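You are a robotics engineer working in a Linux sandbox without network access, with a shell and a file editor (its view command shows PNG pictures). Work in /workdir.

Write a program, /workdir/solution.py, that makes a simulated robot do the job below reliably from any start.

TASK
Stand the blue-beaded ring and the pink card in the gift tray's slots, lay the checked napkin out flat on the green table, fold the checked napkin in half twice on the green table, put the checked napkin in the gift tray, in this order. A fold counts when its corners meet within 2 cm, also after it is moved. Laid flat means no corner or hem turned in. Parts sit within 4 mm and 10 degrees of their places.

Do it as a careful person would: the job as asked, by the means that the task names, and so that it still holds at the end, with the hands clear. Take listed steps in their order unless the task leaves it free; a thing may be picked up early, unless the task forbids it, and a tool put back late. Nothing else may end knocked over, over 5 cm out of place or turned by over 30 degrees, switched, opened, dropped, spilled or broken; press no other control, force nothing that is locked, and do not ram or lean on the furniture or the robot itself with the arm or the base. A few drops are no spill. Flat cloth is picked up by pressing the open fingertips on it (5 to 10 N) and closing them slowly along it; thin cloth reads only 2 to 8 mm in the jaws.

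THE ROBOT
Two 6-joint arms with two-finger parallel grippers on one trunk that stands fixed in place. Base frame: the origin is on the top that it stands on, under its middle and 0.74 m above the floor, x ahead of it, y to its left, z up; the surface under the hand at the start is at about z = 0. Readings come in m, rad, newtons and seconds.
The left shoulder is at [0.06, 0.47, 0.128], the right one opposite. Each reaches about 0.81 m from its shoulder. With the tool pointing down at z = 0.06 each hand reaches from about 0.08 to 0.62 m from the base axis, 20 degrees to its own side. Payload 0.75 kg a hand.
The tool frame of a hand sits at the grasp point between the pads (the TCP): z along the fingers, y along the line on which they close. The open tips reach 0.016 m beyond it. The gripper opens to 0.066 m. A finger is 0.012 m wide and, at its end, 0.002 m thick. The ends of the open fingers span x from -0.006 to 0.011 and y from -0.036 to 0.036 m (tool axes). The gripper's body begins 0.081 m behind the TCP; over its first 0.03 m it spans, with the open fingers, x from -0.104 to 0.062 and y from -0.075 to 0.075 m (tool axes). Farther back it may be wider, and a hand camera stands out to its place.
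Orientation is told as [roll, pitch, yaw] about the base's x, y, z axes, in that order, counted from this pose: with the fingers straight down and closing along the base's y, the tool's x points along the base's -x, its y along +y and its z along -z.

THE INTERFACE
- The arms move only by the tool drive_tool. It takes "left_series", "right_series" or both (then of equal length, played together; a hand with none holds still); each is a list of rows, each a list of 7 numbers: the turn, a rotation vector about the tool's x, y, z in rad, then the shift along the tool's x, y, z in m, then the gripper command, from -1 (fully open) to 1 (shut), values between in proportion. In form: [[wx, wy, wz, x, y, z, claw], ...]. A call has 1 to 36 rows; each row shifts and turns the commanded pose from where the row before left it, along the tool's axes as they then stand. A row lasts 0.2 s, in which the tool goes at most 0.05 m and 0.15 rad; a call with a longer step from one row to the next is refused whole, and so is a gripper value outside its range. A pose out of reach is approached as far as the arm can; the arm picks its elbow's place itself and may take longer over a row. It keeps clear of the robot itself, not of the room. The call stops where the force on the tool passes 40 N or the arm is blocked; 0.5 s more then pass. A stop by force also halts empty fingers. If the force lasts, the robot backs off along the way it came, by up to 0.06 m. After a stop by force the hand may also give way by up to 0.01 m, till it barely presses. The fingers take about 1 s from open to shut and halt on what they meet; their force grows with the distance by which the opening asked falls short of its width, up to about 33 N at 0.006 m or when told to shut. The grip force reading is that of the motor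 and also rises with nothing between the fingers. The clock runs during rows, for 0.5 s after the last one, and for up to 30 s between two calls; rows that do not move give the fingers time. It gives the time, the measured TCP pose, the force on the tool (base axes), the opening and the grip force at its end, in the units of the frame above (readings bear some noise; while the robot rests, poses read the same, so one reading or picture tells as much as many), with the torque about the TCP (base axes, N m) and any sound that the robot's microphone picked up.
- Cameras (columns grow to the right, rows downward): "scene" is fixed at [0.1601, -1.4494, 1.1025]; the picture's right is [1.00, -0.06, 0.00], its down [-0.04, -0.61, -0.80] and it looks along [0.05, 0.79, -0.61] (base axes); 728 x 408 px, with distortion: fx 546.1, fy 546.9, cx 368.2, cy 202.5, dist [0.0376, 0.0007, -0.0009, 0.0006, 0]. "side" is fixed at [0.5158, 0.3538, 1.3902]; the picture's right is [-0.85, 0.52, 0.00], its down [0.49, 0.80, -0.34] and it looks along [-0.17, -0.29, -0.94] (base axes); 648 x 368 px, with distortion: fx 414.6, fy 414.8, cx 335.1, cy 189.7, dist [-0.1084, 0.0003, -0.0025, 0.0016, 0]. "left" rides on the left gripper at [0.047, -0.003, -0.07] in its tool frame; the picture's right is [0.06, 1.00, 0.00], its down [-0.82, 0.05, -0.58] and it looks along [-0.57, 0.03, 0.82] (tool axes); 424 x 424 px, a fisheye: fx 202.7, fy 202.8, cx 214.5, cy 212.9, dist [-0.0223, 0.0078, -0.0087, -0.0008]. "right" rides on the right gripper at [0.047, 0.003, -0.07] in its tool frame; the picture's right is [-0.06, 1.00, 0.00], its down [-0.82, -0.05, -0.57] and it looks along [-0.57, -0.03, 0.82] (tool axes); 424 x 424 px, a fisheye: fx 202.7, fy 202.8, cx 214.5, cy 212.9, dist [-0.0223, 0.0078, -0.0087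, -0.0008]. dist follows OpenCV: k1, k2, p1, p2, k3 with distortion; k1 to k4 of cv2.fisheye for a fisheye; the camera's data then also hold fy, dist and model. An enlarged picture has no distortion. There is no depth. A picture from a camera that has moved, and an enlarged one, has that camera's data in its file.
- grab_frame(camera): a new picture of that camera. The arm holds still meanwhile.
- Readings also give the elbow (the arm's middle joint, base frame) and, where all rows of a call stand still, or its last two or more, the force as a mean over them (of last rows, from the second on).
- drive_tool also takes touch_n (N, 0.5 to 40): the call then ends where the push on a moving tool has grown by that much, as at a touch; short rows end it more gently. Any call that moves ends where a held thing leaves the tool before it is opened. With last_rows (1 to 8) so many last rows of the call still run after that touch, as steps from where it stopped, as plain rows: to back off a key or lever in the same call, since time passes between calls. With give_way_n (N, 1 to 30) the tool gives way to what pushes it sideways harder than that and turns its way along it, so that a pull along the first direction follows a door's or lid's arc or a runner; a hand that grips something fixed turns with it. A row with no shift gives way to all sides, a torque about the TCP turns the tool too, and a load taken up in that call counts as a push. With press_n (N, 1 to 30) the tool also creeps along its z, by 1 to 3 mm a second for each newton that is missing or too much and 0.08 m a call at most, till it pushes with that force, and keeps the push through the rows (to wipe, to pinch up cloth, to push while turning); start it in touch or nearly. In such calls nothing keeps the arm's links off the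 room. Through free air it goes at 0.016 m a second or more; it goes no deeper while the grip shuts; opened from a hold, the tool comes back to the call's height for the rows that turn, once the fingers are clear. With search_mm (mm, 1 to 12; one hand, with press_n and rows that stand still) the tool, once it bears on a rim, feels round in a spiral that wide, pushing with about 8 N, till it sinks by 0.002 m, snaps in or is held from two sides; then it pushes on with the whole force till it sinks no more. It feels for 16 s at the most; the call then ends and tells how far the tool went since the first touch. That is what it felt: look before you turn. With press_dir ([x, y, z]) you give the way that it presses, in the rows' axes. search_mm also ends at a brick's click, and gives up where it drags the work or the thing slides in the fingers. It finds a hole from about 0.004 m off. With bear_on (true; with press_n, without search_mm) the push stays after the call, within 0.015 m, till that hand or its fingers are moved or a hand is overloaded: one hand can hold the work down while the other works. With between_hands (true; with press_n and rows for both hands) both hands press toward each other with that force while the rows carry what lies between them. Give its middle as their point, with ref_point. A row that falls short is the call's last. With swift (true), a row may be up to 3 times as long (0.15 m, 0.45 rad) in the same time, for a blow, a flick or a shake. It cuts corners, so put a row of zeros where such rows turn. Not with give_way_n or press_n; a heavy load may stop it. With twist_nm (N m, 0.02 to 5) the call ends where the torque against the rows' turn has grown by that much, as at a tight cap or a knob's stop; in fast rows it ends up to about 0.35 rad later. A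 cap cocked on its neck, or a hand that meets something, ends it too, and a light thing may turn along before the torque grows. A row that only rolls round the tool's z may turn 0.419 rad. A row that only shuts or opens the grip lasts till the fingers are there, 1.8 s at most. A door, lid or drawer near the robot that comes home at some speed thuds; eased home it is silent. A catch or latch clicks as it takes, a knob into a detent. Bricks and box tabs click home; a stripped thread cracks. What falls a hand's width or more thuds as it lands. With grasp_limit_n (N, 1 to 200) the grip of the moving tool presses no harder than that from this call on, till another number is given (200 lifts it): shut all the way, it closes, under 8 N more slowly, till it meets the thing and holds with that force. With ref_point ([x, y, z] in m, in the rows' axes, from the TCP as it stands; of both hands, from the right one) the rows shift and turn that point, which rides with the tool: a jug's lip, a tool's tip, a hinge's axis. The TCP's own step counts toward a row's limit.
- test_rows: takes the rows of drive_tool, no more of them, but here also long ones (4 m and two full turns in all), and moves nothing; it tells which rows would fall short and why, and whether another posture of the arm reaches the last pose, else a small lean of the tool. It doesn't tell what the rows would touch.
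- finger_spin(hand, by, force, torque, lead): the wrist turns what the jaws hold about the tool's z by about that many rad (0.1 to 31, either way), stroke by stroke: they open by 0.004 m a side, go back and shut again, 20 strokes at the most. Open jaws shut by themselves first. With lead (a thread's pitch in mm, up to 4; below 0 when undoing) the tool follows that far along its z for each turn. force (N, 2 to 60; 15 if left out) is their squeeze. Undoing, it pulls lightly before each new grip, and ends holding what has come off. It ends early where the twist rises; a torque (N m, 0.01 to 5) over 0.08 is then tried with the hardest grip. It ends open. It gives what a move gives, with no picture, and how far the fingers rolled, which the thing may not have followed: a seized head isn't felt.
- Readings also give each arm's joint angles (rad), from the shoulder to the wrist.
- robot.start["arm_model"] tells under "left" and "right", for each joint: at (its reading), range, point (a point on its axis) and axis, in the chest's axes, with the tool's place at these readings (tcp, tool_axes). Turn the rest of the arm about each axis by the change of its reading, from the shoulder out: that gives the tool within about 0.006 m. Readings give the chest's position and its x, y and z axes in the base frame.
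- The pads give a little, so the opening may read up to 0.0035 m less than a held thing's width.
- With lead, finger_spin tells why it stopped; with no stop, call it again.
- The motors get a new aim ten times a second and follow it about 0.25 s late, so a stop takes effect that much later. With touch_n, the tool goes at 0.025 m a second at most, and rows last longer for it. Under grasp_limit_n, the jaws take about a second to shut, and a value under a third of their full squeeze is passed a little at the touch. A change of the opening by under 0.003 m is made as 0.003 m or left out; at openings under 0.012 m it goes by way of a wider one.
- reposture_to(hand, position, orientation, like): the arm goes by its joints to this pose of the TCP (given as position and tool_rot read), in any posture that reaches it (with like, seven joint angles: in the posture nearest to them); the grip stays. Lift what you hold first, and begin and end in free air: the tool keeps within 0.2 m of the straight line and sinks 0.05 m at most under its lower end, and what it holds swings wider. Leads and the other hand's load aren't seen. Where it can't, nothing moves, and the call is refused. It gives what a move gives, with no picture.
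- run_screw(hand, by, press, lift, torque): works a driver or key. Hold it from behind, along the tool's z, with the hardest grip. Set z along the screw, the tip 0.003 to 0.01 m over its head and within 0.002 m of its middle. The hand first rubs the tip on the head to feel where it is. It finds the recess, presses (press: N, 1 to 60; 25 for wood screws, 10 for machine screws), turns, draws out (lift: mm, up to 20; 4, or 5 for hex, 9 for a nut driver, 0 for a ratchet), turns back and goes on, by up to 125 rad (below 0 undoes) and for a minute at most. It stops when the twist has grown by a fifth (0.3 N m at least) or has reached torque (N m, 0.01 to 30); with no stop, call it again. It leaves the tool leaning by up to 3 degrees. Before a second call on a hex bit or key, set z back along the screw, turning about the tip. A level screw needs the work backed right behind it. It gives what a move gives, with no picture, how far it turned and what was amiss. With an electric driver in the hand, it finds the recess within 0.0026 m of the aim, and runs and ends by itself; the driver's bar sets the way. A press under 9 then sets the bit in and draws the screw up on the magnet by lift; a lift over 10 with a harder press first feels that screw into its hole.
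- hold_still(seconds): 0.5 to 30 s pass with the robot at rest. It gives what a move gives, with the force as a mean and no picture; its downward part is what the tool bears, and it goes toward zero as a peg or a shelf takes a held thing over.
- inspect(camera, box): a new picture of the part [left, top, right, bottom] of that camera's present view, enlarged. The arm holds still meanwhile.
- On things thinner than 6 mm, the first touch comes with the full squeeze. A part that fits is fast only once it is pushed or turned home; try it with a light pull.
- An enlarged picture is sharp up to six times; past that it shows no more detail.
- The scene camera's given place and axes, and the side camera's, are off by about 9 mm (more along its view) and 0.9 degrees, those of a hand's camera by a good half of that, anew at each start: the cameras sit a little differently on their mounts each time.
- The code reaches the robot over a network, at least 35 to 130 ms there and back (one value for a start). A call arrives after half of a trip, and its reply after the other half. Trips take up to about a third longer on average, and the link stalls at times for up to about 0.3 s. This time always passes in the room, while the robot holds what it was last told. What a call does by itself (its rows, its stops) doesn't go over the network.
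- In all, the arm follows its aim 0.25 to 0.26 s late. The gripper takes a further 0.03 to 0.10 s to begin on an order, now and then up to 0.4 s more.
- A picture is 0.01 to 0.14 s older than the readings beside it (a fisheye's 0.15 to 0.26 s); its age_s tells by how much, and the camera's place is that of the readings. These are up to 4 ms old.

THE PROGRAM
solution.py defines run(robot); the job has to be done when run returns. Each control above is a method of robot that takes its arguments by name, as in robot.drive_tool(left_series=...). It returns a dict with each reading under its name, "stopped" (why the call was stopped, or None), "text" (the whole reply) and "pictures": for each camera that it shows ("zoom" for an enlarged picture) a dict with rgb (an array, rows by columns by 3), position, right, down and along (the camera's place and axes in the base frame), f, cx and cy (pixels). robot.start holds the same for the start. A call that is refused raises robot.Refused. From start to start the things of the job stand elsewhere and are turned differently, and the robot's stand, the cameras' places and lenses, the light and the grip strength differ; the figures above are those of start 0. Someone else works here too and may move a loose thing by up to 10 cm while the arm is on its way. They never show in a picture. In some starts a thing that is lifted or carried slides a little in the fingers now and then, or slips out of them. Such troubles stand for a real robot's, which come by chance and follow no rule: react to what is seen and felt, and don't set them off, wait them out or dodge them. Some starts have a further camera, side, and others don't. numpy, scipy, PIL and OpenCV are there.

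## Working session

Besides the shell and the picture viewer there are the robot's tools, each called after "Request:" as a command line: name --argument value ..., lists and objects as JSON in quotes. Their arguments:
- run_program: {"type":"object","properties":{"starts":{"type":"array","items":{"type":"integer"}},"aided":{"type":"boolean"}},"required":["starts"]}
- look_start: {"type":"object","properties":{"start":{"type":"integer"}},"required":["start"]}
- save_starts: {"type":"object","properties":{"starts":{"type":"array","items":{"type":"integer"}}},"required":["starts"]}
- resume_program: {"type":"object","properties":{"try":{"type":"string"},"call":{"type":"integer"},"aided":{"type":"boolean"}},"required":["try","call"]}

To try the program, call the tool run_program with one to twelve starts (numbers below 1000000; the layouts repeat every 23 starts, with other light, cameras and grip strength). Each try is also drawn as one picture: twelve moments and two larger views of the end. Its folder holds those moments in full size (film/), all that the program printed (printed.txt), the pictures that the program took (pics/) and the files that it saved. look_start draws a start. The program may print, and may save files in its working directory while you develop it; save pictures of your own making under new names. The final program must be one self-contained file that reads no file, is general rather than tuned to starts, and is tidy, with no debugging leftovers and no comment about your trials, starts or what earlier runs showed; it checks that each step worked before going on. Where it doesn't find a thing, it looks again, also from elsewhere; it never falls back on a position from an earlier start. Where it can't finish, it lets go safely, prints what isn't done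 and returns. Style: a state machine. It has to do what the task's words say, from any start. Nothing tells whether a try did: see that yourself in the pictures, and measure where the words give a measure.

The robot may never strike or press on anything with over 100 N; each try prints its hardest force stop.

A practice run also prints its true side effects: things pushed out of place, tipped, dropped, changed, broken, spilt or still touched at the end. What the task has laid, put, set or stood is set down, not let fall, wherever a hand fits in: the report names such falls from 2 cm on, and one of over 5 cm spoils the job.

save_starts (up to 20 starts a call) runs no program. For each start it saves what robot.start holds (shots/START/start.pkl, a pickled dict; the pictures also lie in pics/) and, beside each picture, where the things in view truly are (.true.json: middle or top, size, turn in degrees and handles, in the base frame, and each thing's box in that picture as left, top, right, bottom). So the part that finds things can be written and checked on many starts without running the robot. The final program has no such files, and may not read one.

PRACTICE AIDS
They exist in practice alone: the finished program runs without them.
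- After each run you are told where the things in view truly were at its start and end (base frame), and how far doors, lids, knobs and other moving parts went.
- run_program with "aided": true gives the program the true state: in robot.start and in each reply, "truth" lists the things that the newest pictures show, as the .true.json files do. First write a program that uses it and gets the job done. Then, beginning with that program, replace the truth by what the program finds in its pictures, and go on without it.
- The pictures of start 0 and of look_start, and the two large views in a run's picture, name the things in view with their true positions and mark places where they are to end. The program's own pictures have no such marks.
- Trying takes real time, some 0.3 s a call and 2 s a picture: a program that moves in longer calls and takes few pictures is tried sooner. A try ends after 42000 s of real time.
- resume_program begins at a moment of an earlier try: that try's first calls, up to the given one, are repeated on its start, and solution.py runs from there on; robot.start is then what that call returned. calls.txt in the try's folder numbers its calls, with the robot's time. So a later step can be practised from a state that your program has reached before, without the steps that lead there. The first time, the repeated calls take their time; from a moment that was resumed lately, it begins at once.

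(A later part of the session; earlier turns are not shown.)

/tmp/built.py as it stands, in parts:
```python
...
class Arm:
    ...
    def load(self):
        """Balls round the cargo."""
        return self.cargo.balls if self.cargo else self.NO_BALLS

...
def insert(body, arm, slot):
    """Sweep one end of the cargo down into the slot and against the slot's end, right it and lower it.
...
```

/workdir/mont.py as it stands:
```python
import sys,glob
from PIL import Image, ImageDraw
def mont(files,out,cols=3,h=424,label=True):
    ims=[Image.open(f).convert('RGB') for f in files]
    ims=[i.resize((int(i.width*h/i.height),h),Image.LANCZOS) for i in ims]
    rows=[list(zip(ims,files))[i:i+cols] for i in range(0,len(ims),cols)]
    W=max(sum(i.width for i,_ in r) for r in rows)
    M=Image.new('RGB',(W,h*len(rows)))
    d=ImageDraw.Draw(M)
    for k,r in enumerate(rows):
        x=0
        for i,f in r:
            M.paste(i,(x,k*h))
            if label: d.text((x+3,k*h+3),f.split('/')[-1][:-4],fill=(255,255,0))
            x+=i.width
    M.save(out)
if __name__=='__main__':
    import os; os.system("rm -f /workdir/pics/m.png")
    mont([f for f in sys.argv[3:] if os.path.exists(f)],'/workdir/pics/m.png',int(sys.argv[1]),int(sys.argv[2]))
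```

```bash
cd /workdir; python - <<'E'
import json,glob
f=sorted(glob.glob('shots/*/pics/*scene*.true.json'))[:1] or glob.glob('shots/*/*.true.json')[:1]
print(f)
d=json.load(open(f[0]))
for t in (d if isinstance(d,list) else d.get('things',d)):
    if 'napkin' in str(t)[:80]: print(json.dumps(t)[:900])
E
mkdir -p toy; cat > toy/toy.py <<'E'
"""dev: my own rough model of a napkin and two grippers"""
import sys; sys.path.insert(0,'/workdir/src')
import mujoco, numpy as np, time, cv2
from a_head import *
N=21; CELL=0.34/(N-1)
def xml(P):
    def finger(s):
        v=[]
        for z,w0,w1,t in((0,-0.006,0.006,0.002),(-0.08,-0.026,0.018,0.03)):
            v+=[(x,s*y,z) for x in(w0,w1) for y in(0,t)]
        return ' '.join('%g %g %g'%p for p in v)
    hands=''.join(f'''<body name="m{h}" mocap="true" pos="0 {y} 0.5" quat="0 0 1 0"/>
    <body name="h{h}" pos="0 {y} 0.5" quat="0 0 1 0" gravcomp="1"><freejoint/><inertial pos="0 0 -0.05" mass="1" diaginertia="0.01 0.01 0.01"/>
      <body gravcomp="1"><joint name="a{h}" type="slide" axis="0 1 0" damping="40" armature="0.3"/><geom class="f" mesh="fp"/></body>
      <body gravcomp="1"><joint name="b{h}" type="slide" axis="0 -1 0" damping="40" armature="0.3"/><geom class="f" mesh="fm"/></body></body>''' for h,y in((0,0.5),(1,-0.5)))
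    return f'''<mujoco><option timestep="{P['dt']}" solver="CG" iterations="{P['it']}" tolerance="1e-6" integrator="implicitfast" cone="{P['cone']}" jacobian="sparse" impratio="{P['imp']}"/><size memory="200M"/>
    <default><default class="f"><geom type="mesh" mass="0.05" friction="{P['ff']}" priority="2" solref="{P['ref']} 1" solimp="0.95 0.99 0.001" contype="2" conaffinity="1"/></default></default>
    <asset><mesh name="fp" vertex="{finger(1)}"/><mesh name="fm" vertex="{finger(-1)}"/></asset>
    <worldbody><geom type="plane" size="2 2 1" friction="{P['ft']}" priority="1" solref="{P['ref']} 1" solimp="0.95 0.99 0.001"/>{hands}
    <flexcomp name="c" type="grid" count="{N} {N} 1" spacing="{CELL} {CELL} {CELL}" dim="2" radius="0.001" mass="{P['mass']}" pos="0 0 0.001">
      <edge equality="true" solref="{P['ref']} 1" solimp="0.95 0.99 0.001" damping="0"/>
      <elasticity young="{P['E']}" poisson="0" thickness="0.001" elastic2d="bend" damping="0"/>
      <contact condim="3" friction="{P['fc']}" solref="{P['ref']} 1" solimp="0.95 0.99 0.001" selfcollide="auto" internal="false"/></flexcomp></worldbody>
    <equality>{''.join(f'<weld body1="m{h}" body2="h{h}" solref="0.03 1" solimp="0.9 0.95 0.001" torquescale="1"/><joint joint1="a{h}" joint2="b{h}" solref="0.005 1" solimp="0.99 0.999 0.001"/>' for h in(0,1))}</equality>
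    <actuator>{''.join(f'<position joint="a{h}" kp="4000" forcerange="-{P["grip"]} {P["grip"]}"/>' for h in(0,1))}</actuator></mujoco>'''
DEF=dict(dt=0.002,it=50,cone='pyramidal',imp=1,ff=1.2,ft=0.5,fc=0.7,ref=0.005,mass=0.025,E=1e5,grip=10,air=1.5)
class Toy:
    def __init__(s,**k):
        s.P={**DEF,**k}; s.m=mujoco.MjModel.from_xml_string(xml(s.P)); s.d=mujoco.MjData(s.m)
        s.vb=s.m.flex_vertbodyid.copy(); s.q0=s.m.jnt_qposadr[s.m.body_jntadr[s.vb[0]]]; s.v0=s.m.body_dofadr[s.vb[0]]
        s.m.dof_damping[s.v0:]=s.P['air']*s.P['mass']/N/N
        s.rest=s.m.body_pos[s.vb].copy(); s.tri=s.m.flex_elem.reshape(-1,3); mujoco.mj_forward(s.m,s.d)
    def set(s,V): s.d.qpos[s.q0:]=(V-s.rest).ravel(); s.d.qvel[:]=0; mujoco.mj_forward(s.m,s.d)
    @property
    def V(s): return s.d.flexvert_xpos.copy()
    def wait(s,t): mujoco.mj_step(s.m,s.d,int(round(t/s.P['dt'])))
def folded(V,axis,r,off=0.0):
    V=V.copy(); a=V[:,axis]-off; z=V[:,2]; zc=z.max()+r; rr=zc-z; L=np.pi*r/2
    t=np.clip((a+L)/(2*L),0,1)*np.pi; out=np.where(a>L,-(a-L),np.where(a<-L,a+L,0))
    V[:,axis]=off-L+out+rr*np.sin(t); V[:,2]=zc-rr*np.cos(t); return V
if __name__=='__main__':
    for E in map(float,sys.argv[1:]):
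        t=Toy(E=E); t0=time.time(); t.set(folded(t.rest,0,0.012,0.004)); t.wait(1.5); V=t.V
        print(E,'half top %.1f'%(V[:,2].max()*1e3),'ncon',t.d.ncon,'iter',t.d.solver_niter[0],'real',time.time()-t0)
        print((V.reshape(N,N,3)[:,10][5:16,::2]*1e3).round().T)
E
python toy/toy.py 1e5 1e6
```

```text
['shots/0/pics/000_scene.true.json']
{"name": "checked napkin", "centre": [0.381, 0.286, 0.021], "corners": [[0.34, 0.216, 0.015], [0.509, 0.292, 0.017], [0.461, 0.41, 0.001], [0.275, 0.321, 0.013]], "top_z": 0.068, "own_corners": [[0.273, 0.307, 0.006], [0.342, 0.221, 0.001], [0.334, 0.231, 0.017], [0.461, 0.41, 0.001]], "lies_open": 0.25, "box": [373, 131, 434, 162]}
100000.0 half top 37.4 ncon 100 iter 1 real 4.732624292373657
[[-82. -65. -48. -31. -14.   3. -13. -29. -46. -63. -80.]
 [ -0.  -1.   0.   1.   1.   0.   6.   1.  -1.  -1.  -2.]]
1000000.0 half top 19.7 ncon 100 iter 1 real 6.109543323516846
[[-84. -67. -50. -33. -16.   1. -16. -33. -50. -67. -84.]
 [ -2.  -2.  -2.  -2.  -2.   0.   1.   0.  -0.  -1.  -1.]]
```

```bash
cd /workdir; rm -rf toy; python mont.py 1 520 start0/pics/000_scene.png start0/pics/000_side.png; grep -n "nipped\|pinch \[\|pinched\|clasped\|alone\|turned\|stroked\|second_fold\|worst" runs/090_start7[0-8]/out.txt runs/090_start8*/out.txt | grep -v "pinch \[\[.*\], \[" | cut -c10-210 | head -120
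```

```text
start70/out.txt:71: 171 pinch [[0.3, -0.4, -0.7]] [0.0013] [0.0011]
start70/out.txt:230:553 t952 == second_fold
start70/out.txt:232: 559 cloth nipped [226 -32   4] 0.0018 | [ 233 -175    1] [ 560 -114    1] [ 554 -120   19] [ 233 -177    1]
start70/out.txt:233: 560 pinch [[1.9, -1.2, -0.8]] [0.0018] [0.0016]
start70/out.txt:234: 561 cloth pinched [250 -50  46] 0.0016 | [ 232 -175    1] [ 561 -114    1] [ 555 -120   19] [ 231 -174    1]
start70/out.txt:235: 566 cloth clasped [250 -49  47] 0.0016 [252 -90  34] 0.0022 | [ 232 -175    1] [ 561 -114    1] [ 555 -120   19] [ 234 -151    2]
start70/out.txt:236: 570 cloth alone [252 -90  34] 0.0022 | [ 232 -175    1] [ 561 -114    1] [ 555 -120   19] [ 233 -151    2]
start70/out.txt:237: 572 cloth turned [520 -52  18] 0.0022 | [ 392 -205    1] [ 561 -114    1] [ 555 -120   17] [ 521 -123   35]
start70/out.txt:238: 575 cloth stroked [550 -45  21] 0.0300 | [ 397 -205    3] [ 562 -113    1] [ 557 -119   15] [ 559 -119   27]
start71/out.txt:74: 171 pinch [[-1.2, 0.1, -2.2]] [0.0084] [0.0032]
start71/out.txt:206:490 t842 == second_fold
start71/out.txt:208: 497 cloth nipped [218 -25   3] 0.0040 | [ 233 -171    1] [ 244 -144    1] [563 -86   1] [556 -95   1]
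start71/out.txt:209: 498 pinch [[0.6, 2.3, -2.0]] [0.004] [0.0018]
start71/out.txt:210: 499 cloth pinched [244 -41  46] 0.0018 | [ 235 -174    1] [ 247 -147    1] [563 -86   1] [557 -94   1]
start71/out.txt:212:second_fold: stopped in row 4 (right hand): the force on the tool passed its limit at 40 N (the readings are from after the stop); the commanded pose is now the measured one
start71/out.txt:213:   at play:123<run:142<follow:146<move:149<clasp:497<fold_second:543<second_fold:219
start72/out.txt:64: 141 pinch [[-0.1, -1.0, -0.7]] [0.0062] [0.002]
start72/out.txt:183:421 t757 == second_fold
start72/out.txt:185: 428 cloth nipped [224 -26   4] 0.0059 | [ 220 -174    1] [ 223 -170    1] [ 549 -113    2] [ 549 -119   11]
start72/out.txt:186: 429 pinch [[-0.4, 0.4, -1.3]] [0.0059] [0.0017]
start72/out.txt:187: 430 cloth pinched [245 -43  47] 0.0017 | [ 223 -179    1] [ 226 -174    1] [ 550 -112    1] [ 550 -118   11]
start72/out.txt:188: 435 cloth clasped [246 -42  49] 0.0017 [248 -88  33] 0.0022 | [ 222 -167   11] [ 224 -160    5] [ 550 -112    1] [ 550 -118   11]
start72/out.txt:189: 439 cloth alone [248 -87  33] 0.0022 | [ 222 -166   11] [ 224 -160    6] [ 550 -112    1] [ 550 -118   11]
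start72/out.txt:190: 441 cloth turned [520 -50  17] 0.0022 | [ 548 -123   23] [ 516 -123   10] [ 550 -112    3] [ 549 -117   13]
start72/out.txt:191: 444 cloth stroked [549 -45  15] 0.0302 | [ 555 -123    9] [ 529 -128    9] [ 550 -112    1] [ 553 -118    7]
start72/out.txt:193: 448 NAP area 0.0315 dev 3 sides [176 178 180 176] folds (2, None) | open 0.27 top 22 worst 28 [ 555 -123    9] [ 529 -128    9] [ 553 -118    7] [ 550 -112    1] cuts [5 5 4 7]
start72/out.txt:197: 459 NAP area 0.0313 dev 2 sides [177 176 179 175] folds (2, None) | open 0.26 top 22 worst 28 [397  81   9] [397 108   8] [391 107   7] [385 105   1] cuts [5 4 3 4]
start72/out.txt:201: 469 cloth nipped [258 -38   5] 0.0017 | [396 116   9] [398  92   8] [384 112   1] [390 115   7]
start72/out.txt:202: 470 pinch [[-0.0, 0.7, -0.6]] [0.0017] [0.0017]
start72/out.txt:203: 471 cloth pinched [282 -19  48] 0.0017 | [398 122   9] [400  98   8] [386 118   1] [393 120   7]
start72/out.txt:204: 476 cloth clasped [282 -18  50] 0.0017 [326 -24  33] 0.0031 | [398 122   9] [400  98   9] [386 118   1] [392 121   7]
start72/out.txt:205: 480 cloth alone [327 -23  33] 0.0031 | [398 123   8] [400  99   9] [386 118   1] [392 121   7]
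start72/out.txt:209: 488 NAP area 0.0280 dev 5 sides [161 163 171 177] folds (2, None) | open 0.26 top 31 worst 21 [ 391 -229   12] [ 395 -247   12] [ 386 -230   10] [ 381 -232    6] cuts [ 4 15  1  5]
start72/out.txt:212:END 877 calls 489 ring [ 453 -269   51] y91 t0 card [ 455 -389   43] y-90 t4 stand [212 436  13] y-80 t0 block [210 275  15] y-90 t0 open 0.26 top 31 worst 21 [ 391 -229   12] [ 395
start73/out.txt:73: 164 pinch [[-0.5, 0.4, 0.1]] [0.0036] [0.0034]
start73/out.txt:124:289 t493 == second_fold
start73/out.txt:126: 295 cloth nipped [223 -15   6] 0.0018 | [ 218 -161    1] [ 219 -163    1] [ 548 -121    1] [ 552 -118    1]
start73/out.txt:127: 296 pinch [[0.2, -0.9, 0.7]] [0.0018] [0.0018]
start73/out.txt:128: 297 cloth pinched [245 -33  45] 0.0018 | [ 220 -164    1] [ 221 -165    1] [ 548 -120    1] [ 552 -117    1]
start73/out.txt:129: 302 cloth clasped [246 -32  47] 0.0018 [249 -77  35] 0.0021 | [ 221 -151   11] [ 225 -152   12] [ 548 -120    1] [ 552 -117    1]
start73/out.txt:130: 306 cloth alone [249 -76  35] 0.0021 | [ 221 -150   11] [ 224 -150   12] [ 548 -120    1] [ 552 -117    1]
start73/out.txt:131: 308 cloth turned [523 -48  20] 0.0021 | [ 545 -123   27] [ 547 -124   29] [ 551 -120    1] [ 554 -117    1]
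start73/out.txt:132: 311 cloth stroked [553 -42  19] 0.0304 | [ 552 -126    6] [ 557 -126    6] [ 552 -119    1] [ 554 -117    1]
start73/out.txt:134: 315 NAP area 0.0310 dev 2 sides [175 172 182 176] folds (2, 2) | open 0.26 top 18 worst 11 [ 552 -126    6] [ 557 -126    6] [ 552 -119    1] [ 554 -117    1] cuts [ 5  4  3 15]
start73/out.txt:138: 326 NAP area 0.0304 dev 2 sides [169 175 173 179] folds (2, 2) | open 0.26 top 17 worst 11 [394  53   6] [394  59   6] [387  54   1] [385  57   1] cuts [12  2  2  3]
start73/out.txt:142: 336 cloth nipped [256 -84   7] 0.0055 | [399  68   5] [399  73   5] [392  68   1] [390  70   1]
start73/out.txt:143: 337 pinch [[-0.4, 0.9, 1.5]] [0.0055] [0.0018]
start73/out.txt:144: 338 cloth pinched [279 -65  45] 0.0018 | [401  72   5] [400  78   5] [393  72   1] [392  74   1]
start73/out.txt:145: 343 cloth clasped [279 -65  47] 0.0018 [326 -72  33] 0.0034 | [401  73   5] [400  78   5] [393  72   1] [392  74   1]
start73/out.txt:146: 347 cloth alone [327 -71  34] 0.0031 | [401  73   5] [400  79   5] [393  72   1] [392  74   1]
start73/out.txt:150: 355 NAP area 0.0285 dev 3 sides [168 164 166 177] folds (2, 2) | open 0.26 top 25 worst 13 [ 400 -285   12] [ 401 -292   11] [ 393 -286    7] [ 392 -284    6] cuts [8 7 4 4]
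start73/out.txt:153: 361 pinch [[2.9, 2.1, 6.5]] [0.007] [0.0021]
start74/out.txt:64: 142 pinch [[0.6, -0.4, -1.5]] [0.0] [0.0]
start74/out.txt:71: 152 pinch [[0.2, -0.3, -0.2]] [0.0086] [0.0024]
start74/out.txt:84: 188 pinch [[-0.4, 0.1, -0.8]] [0.0049] [0.0016]
start74/out.txt:174:406 t728 == second_fold
start74/out.txt:176: 413 cloth nipped [220 -22   3] 0.0019 | [ 220 -165    2] [ 224 -161    1] [ 556 -105    1] [ 549 -113    1]
start74/out.txt:177: 414 pinch [[-0.8, 1.5, -1.9]] [0.0019] [0.0019]
start74/out.txt:178: 415 cloth pinched [243 -40  45] 0.0019 | [ 220 -166    2] [ 225 -163    1] [ 556 -105    1] [ 550 -113    1]
start74/out.txt:179: 420 cloth clasped [244 -39  48] 0.0019 [245 -88  31] 0.0019 | [ 243 -169   29] [ 226 -148   13] [ 556 -105    1] [ 550 -113    1]
start74/out.txt:180: 424 cloth alone [245 -87  32] 0.0019 | [ 243 -168   31] [ 226 -147   17] [ 556 -105    1] [ 550 -113    1]
start74/out.txt:181: 426 cloth turned [515 -55  14] 0.0019 | [ 559 -108    8] [ 518 -113   38] [ 557 -105    1] [ 555 -115    1]
start74/out.txt:182: 429 cloth stroked [545 -50  14] 0.0302 | [ 560 -110    2] [ 535 -117   24] [ 557 -105    1] [ 555 -115    1]
start74/out.txt:184: 433 NAP area 0.0290 dev 2 sides [173 175 161 174] folds (2, None) | open 0.26 top 41 worst 32 [ 536 -118   22] [ 560 -110    2] [ 557 -105    1] [ 555 -115    1] cuts [7 6 7 1]
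start74/out.txt:188: 444 NAP area 0.0305 dev 2 sides [172 179 172 175] folds (2, None) | open 0.26 top 42 worst 30 [389  92  20] [389 116   4] [380 114   1] [390 111   1] cuts [5 7 5 4]
start74/out.txt:192: 455 cloth nipped [247 -33   8] 0.0041 | [388 123   5] [389 100  20] [378 121   1] [388 119   1]
start74/out.txt:193: 456 pinch [[-0.9, -0.1, -1.0]] [0.0041] [0.0019]
start74/out.txt:194: 457 cloth pinched [268 -16  46] 0.0019 | [400 120   4] [400  95  15] [387 119   1] [397 116   1]
start74/out.txt:195: 462 cloth clasped [268 -15  49] 0.0019 [313 -20  32] 0.0081 | [401 121   3] [401  95  15] [387 119   1] [397 117   1]
start74/out.txt:196: 466 cloth alone [314 -20  33] 0.0081 | [401 121   2] [401  96  15] [387 119   1] [397 117   1]
start74/out.txt:200: 474 NAP area 0.0290 dev 5 sides [168 162 173 177] folds (2, None) | open 0.26 top 27 worst 31 [ 402 -263   18] [ 400 -236    9] [ 387 -239    6] [ 394 -237    6] cuts [3 2 4 7]
start74/out.txt:203:END 847 calls 475 ring [ 451 -271   51] y-90 t0 card [ 451 -392   43] y90 t0 stand [174 267  13] y-88 t0 block [ 47 214  15] y-52 t0 open 0.26 top 27 worst 31 [ 402 -263   18] [ 400
start75/out.txt:64: 139 pinch [[-0.1, -1.5, -0.4]] [0.0045] [0.0032]
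start75/out.txt:69: 155 pinch [[1.7, -0.8, 0.5]] [0.0026] [0.0016]
start75/out.txt:180:411 t748 == second_fold
start75/out.txt:182: 417 cloth nipped [220 -13   5] 0.0022 | [ 555 -116    3] [ 234 -141    1] [ 217 -163    1] [ 552 -120    1]
start75/out.txt:183: 418 pinch [[0.5, -0.6, -0.2]] [0.0022] [0.0019]
start75/out.txt:184: 419 cloth pinched [243 -32  48] 0.0019 | [ 555 -115    2] [ 236 -144    1] [ 218 -165    1] [ 552 -119    1]
start75/out.txt:185: 424 cloth clasped [243 -31  50] 0.0019 [243 -77  33] 0.0022 | [ 555 -115    2] [ 228 -144    7] [ 226 -164   21] [ 552 -119    1]
start75/out.txt:186: 428 cloth alone [243 -76  33] 0.0022 | [ 555 -115    2] [ 228 -143    7] [ 226 -163   21] [ 552 -119    1]
start75/out.txt:187: 430 cloth turned [520 -54  18] 0.0026 | [ 556 -115    1] [ 525 -121   30] [550 -98   3] [ 557 -122    1]
start75/out.txt:188: 433 cloth stroked [548 -51  19] 0.0304 | [ 556 -116    1] [ 527 -126   27] [550 -98   3] [ 557 -122    1]
start75/out.txt:190: 437 NAP area 0.0298 dev 8 sides [176 173 172 174] folds (None, None) | open 0.26 top 27 worst 43 [ 527 -126   27] [550 -98   3] [ 556 -116    1] [ 557 -122    1] cuts [10  7  7  9]
start76/out.txt:73: 162 pinch [[0.6, 0.1, -1.4]] [0.0022] [0.0022]
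start77/out.txt:64: 145 pinch [[-0.2, -0.6, 0.0]] [0.0049] [0.0018]
start77/out.txt:118: 280 pinch [[1.0, 0.8, 0.1]] [0.0059] [0.0021]
start78/out.txt:66: 145 pinch [[1.3, 0.3, -0.5]] [0.0031] [0.0023]
start78/out.txt:228:544 t921 == second_fold
start78/out.txt:230: 551 cloth nipped [225 -25   5] 0.0062 | [ 227 -171    1] [ 555 -116    5] [ 557 -116    5] [ 238 -148    1]
start78/out.txt:231: 552 pinch [[-0.4, 0.7, -0.5]] [0.0062] [0.002]
start78/out.txt:232: 553 cloth pinched [249 -43  44] 0.0020 | [ 232 -178    1] [ 556 -115    5] [ 558 -115    5] [ 242 -154    1]
start78/out.txt:233: 558 cloth clasped [249 -42  47] 0.0020 [250 -91  35] 0.0000 | [ 230 -176    1] [ 556 -115    5] [ 558 -115    5] [ 243 -153    1]
start78/out.txt:234: 562 cloth alone [251 -91  34] 0.0000 | [ 230 -176    1] [ 556 -115    5] [ 558 -115    5] [ 243 -154    1]
start78/out.txt:235:second_fold: the clasp missed the edge
start78/out.txt:236:   at clasp:505<fold_second:543<second_fold:219
start78/out.txt:239:567 t959 == second_fold
start78/out.txt:241: 574 cloth nipped [229 -39   3] 0.0023 | [ 239 -188    1] [ 559 -113    5] [ 561 -113    5] [ 250 -166    1]
start78/out.txt:242: 575 pinch [[-1.1, 1.6, -1.9]] [0.0023] [0.0023]
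start78/out.txt:243: 576 cloth pinched [253 -57  45] 0.0023 | [ 241 -193    1] [ 560 -111    5] [ 562 -111    5] [ 252 -170    1]
start78/out.txt:244:second_fold: no free way for the arms
start78/out.txt:245:   at travel:195<clasp:495<fold_second:543<second_fold:219
start80/out.txt:75: 164 pinch [[-0.3, 0.4, 0.0]] [0.0059] [0.0014]
start80/out.txt:176:411 t712 == second_fold
start80/out.txt:178: 418 cloth nipped [225 -29   6] 0.0066 | [ 230 -173    1] [ 554 -117   18] [ 561 -114    4] [ 229 -171    1]
start80/out.txt:179: 419 pinch [[0.3, 1.0, -2.0]] [0.0066] [0.0018]
start80/out.txt:180: 420 cloth pinched [247 -46  45] 0.0018 | [ 230 -174    1] [ 554 -117   18] [ 562 -114    4] [ 230 -172    1]
start80/out.txt:181:second_fold: no free way for the arms
start80/out.txt:182:   at travel:195<clasp:495<fold_second:543<second_fold:219
start80/out.txt:246:578 t984 == second_fold
start80/out.txt:248: 585 cloth nipped [223 -19   4] 0.0066 | [ 556 -116    1] [ 557 -118    1] [ 222 -169    3] [ 225 -164    1]
start80/out.txt:249: 586 pinch [[-1.0, 3.3, -1.9]] [0.0066] [0.0018]
start80/out.txt:250: 587 cloth pinched [245 -39  46] 0.0018 | [ 556 -116    1] [ 557 -117    1] [ 226 -175    3] [ 228 -169    1]
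start80/out.txt:251:second_fold: no free way for the arms
start80/out.txt:252:   at travel:195<clasp:495<fold_second:543<second_fold:219
start80/out.txt:255:597 t1013 == second_fold
start80/out.txt:257: 603 cloth nipped [228 -37   4] 0.0021 | [ 557 -114    1] [ 558 -116    1] [ 223 -177    3] [ 228 -173    1]
start80/out.txt:258: 604 pinch [[-0.7, 2.9, -2.1]] [0.0021] [0.0021]
start80/out.txt:259: 605 cloth pinched [250 -56  44] 0.0021 | [ 558 -112    1] [ 559 -114    1] [ 226 -182    2] [ 230 -177    1]
start80/out.txt:260:second_fold: no free way for the arms
start80/out.txt:261:   at travel:195<clasp:495<fold_second:543<second_fold:219
```

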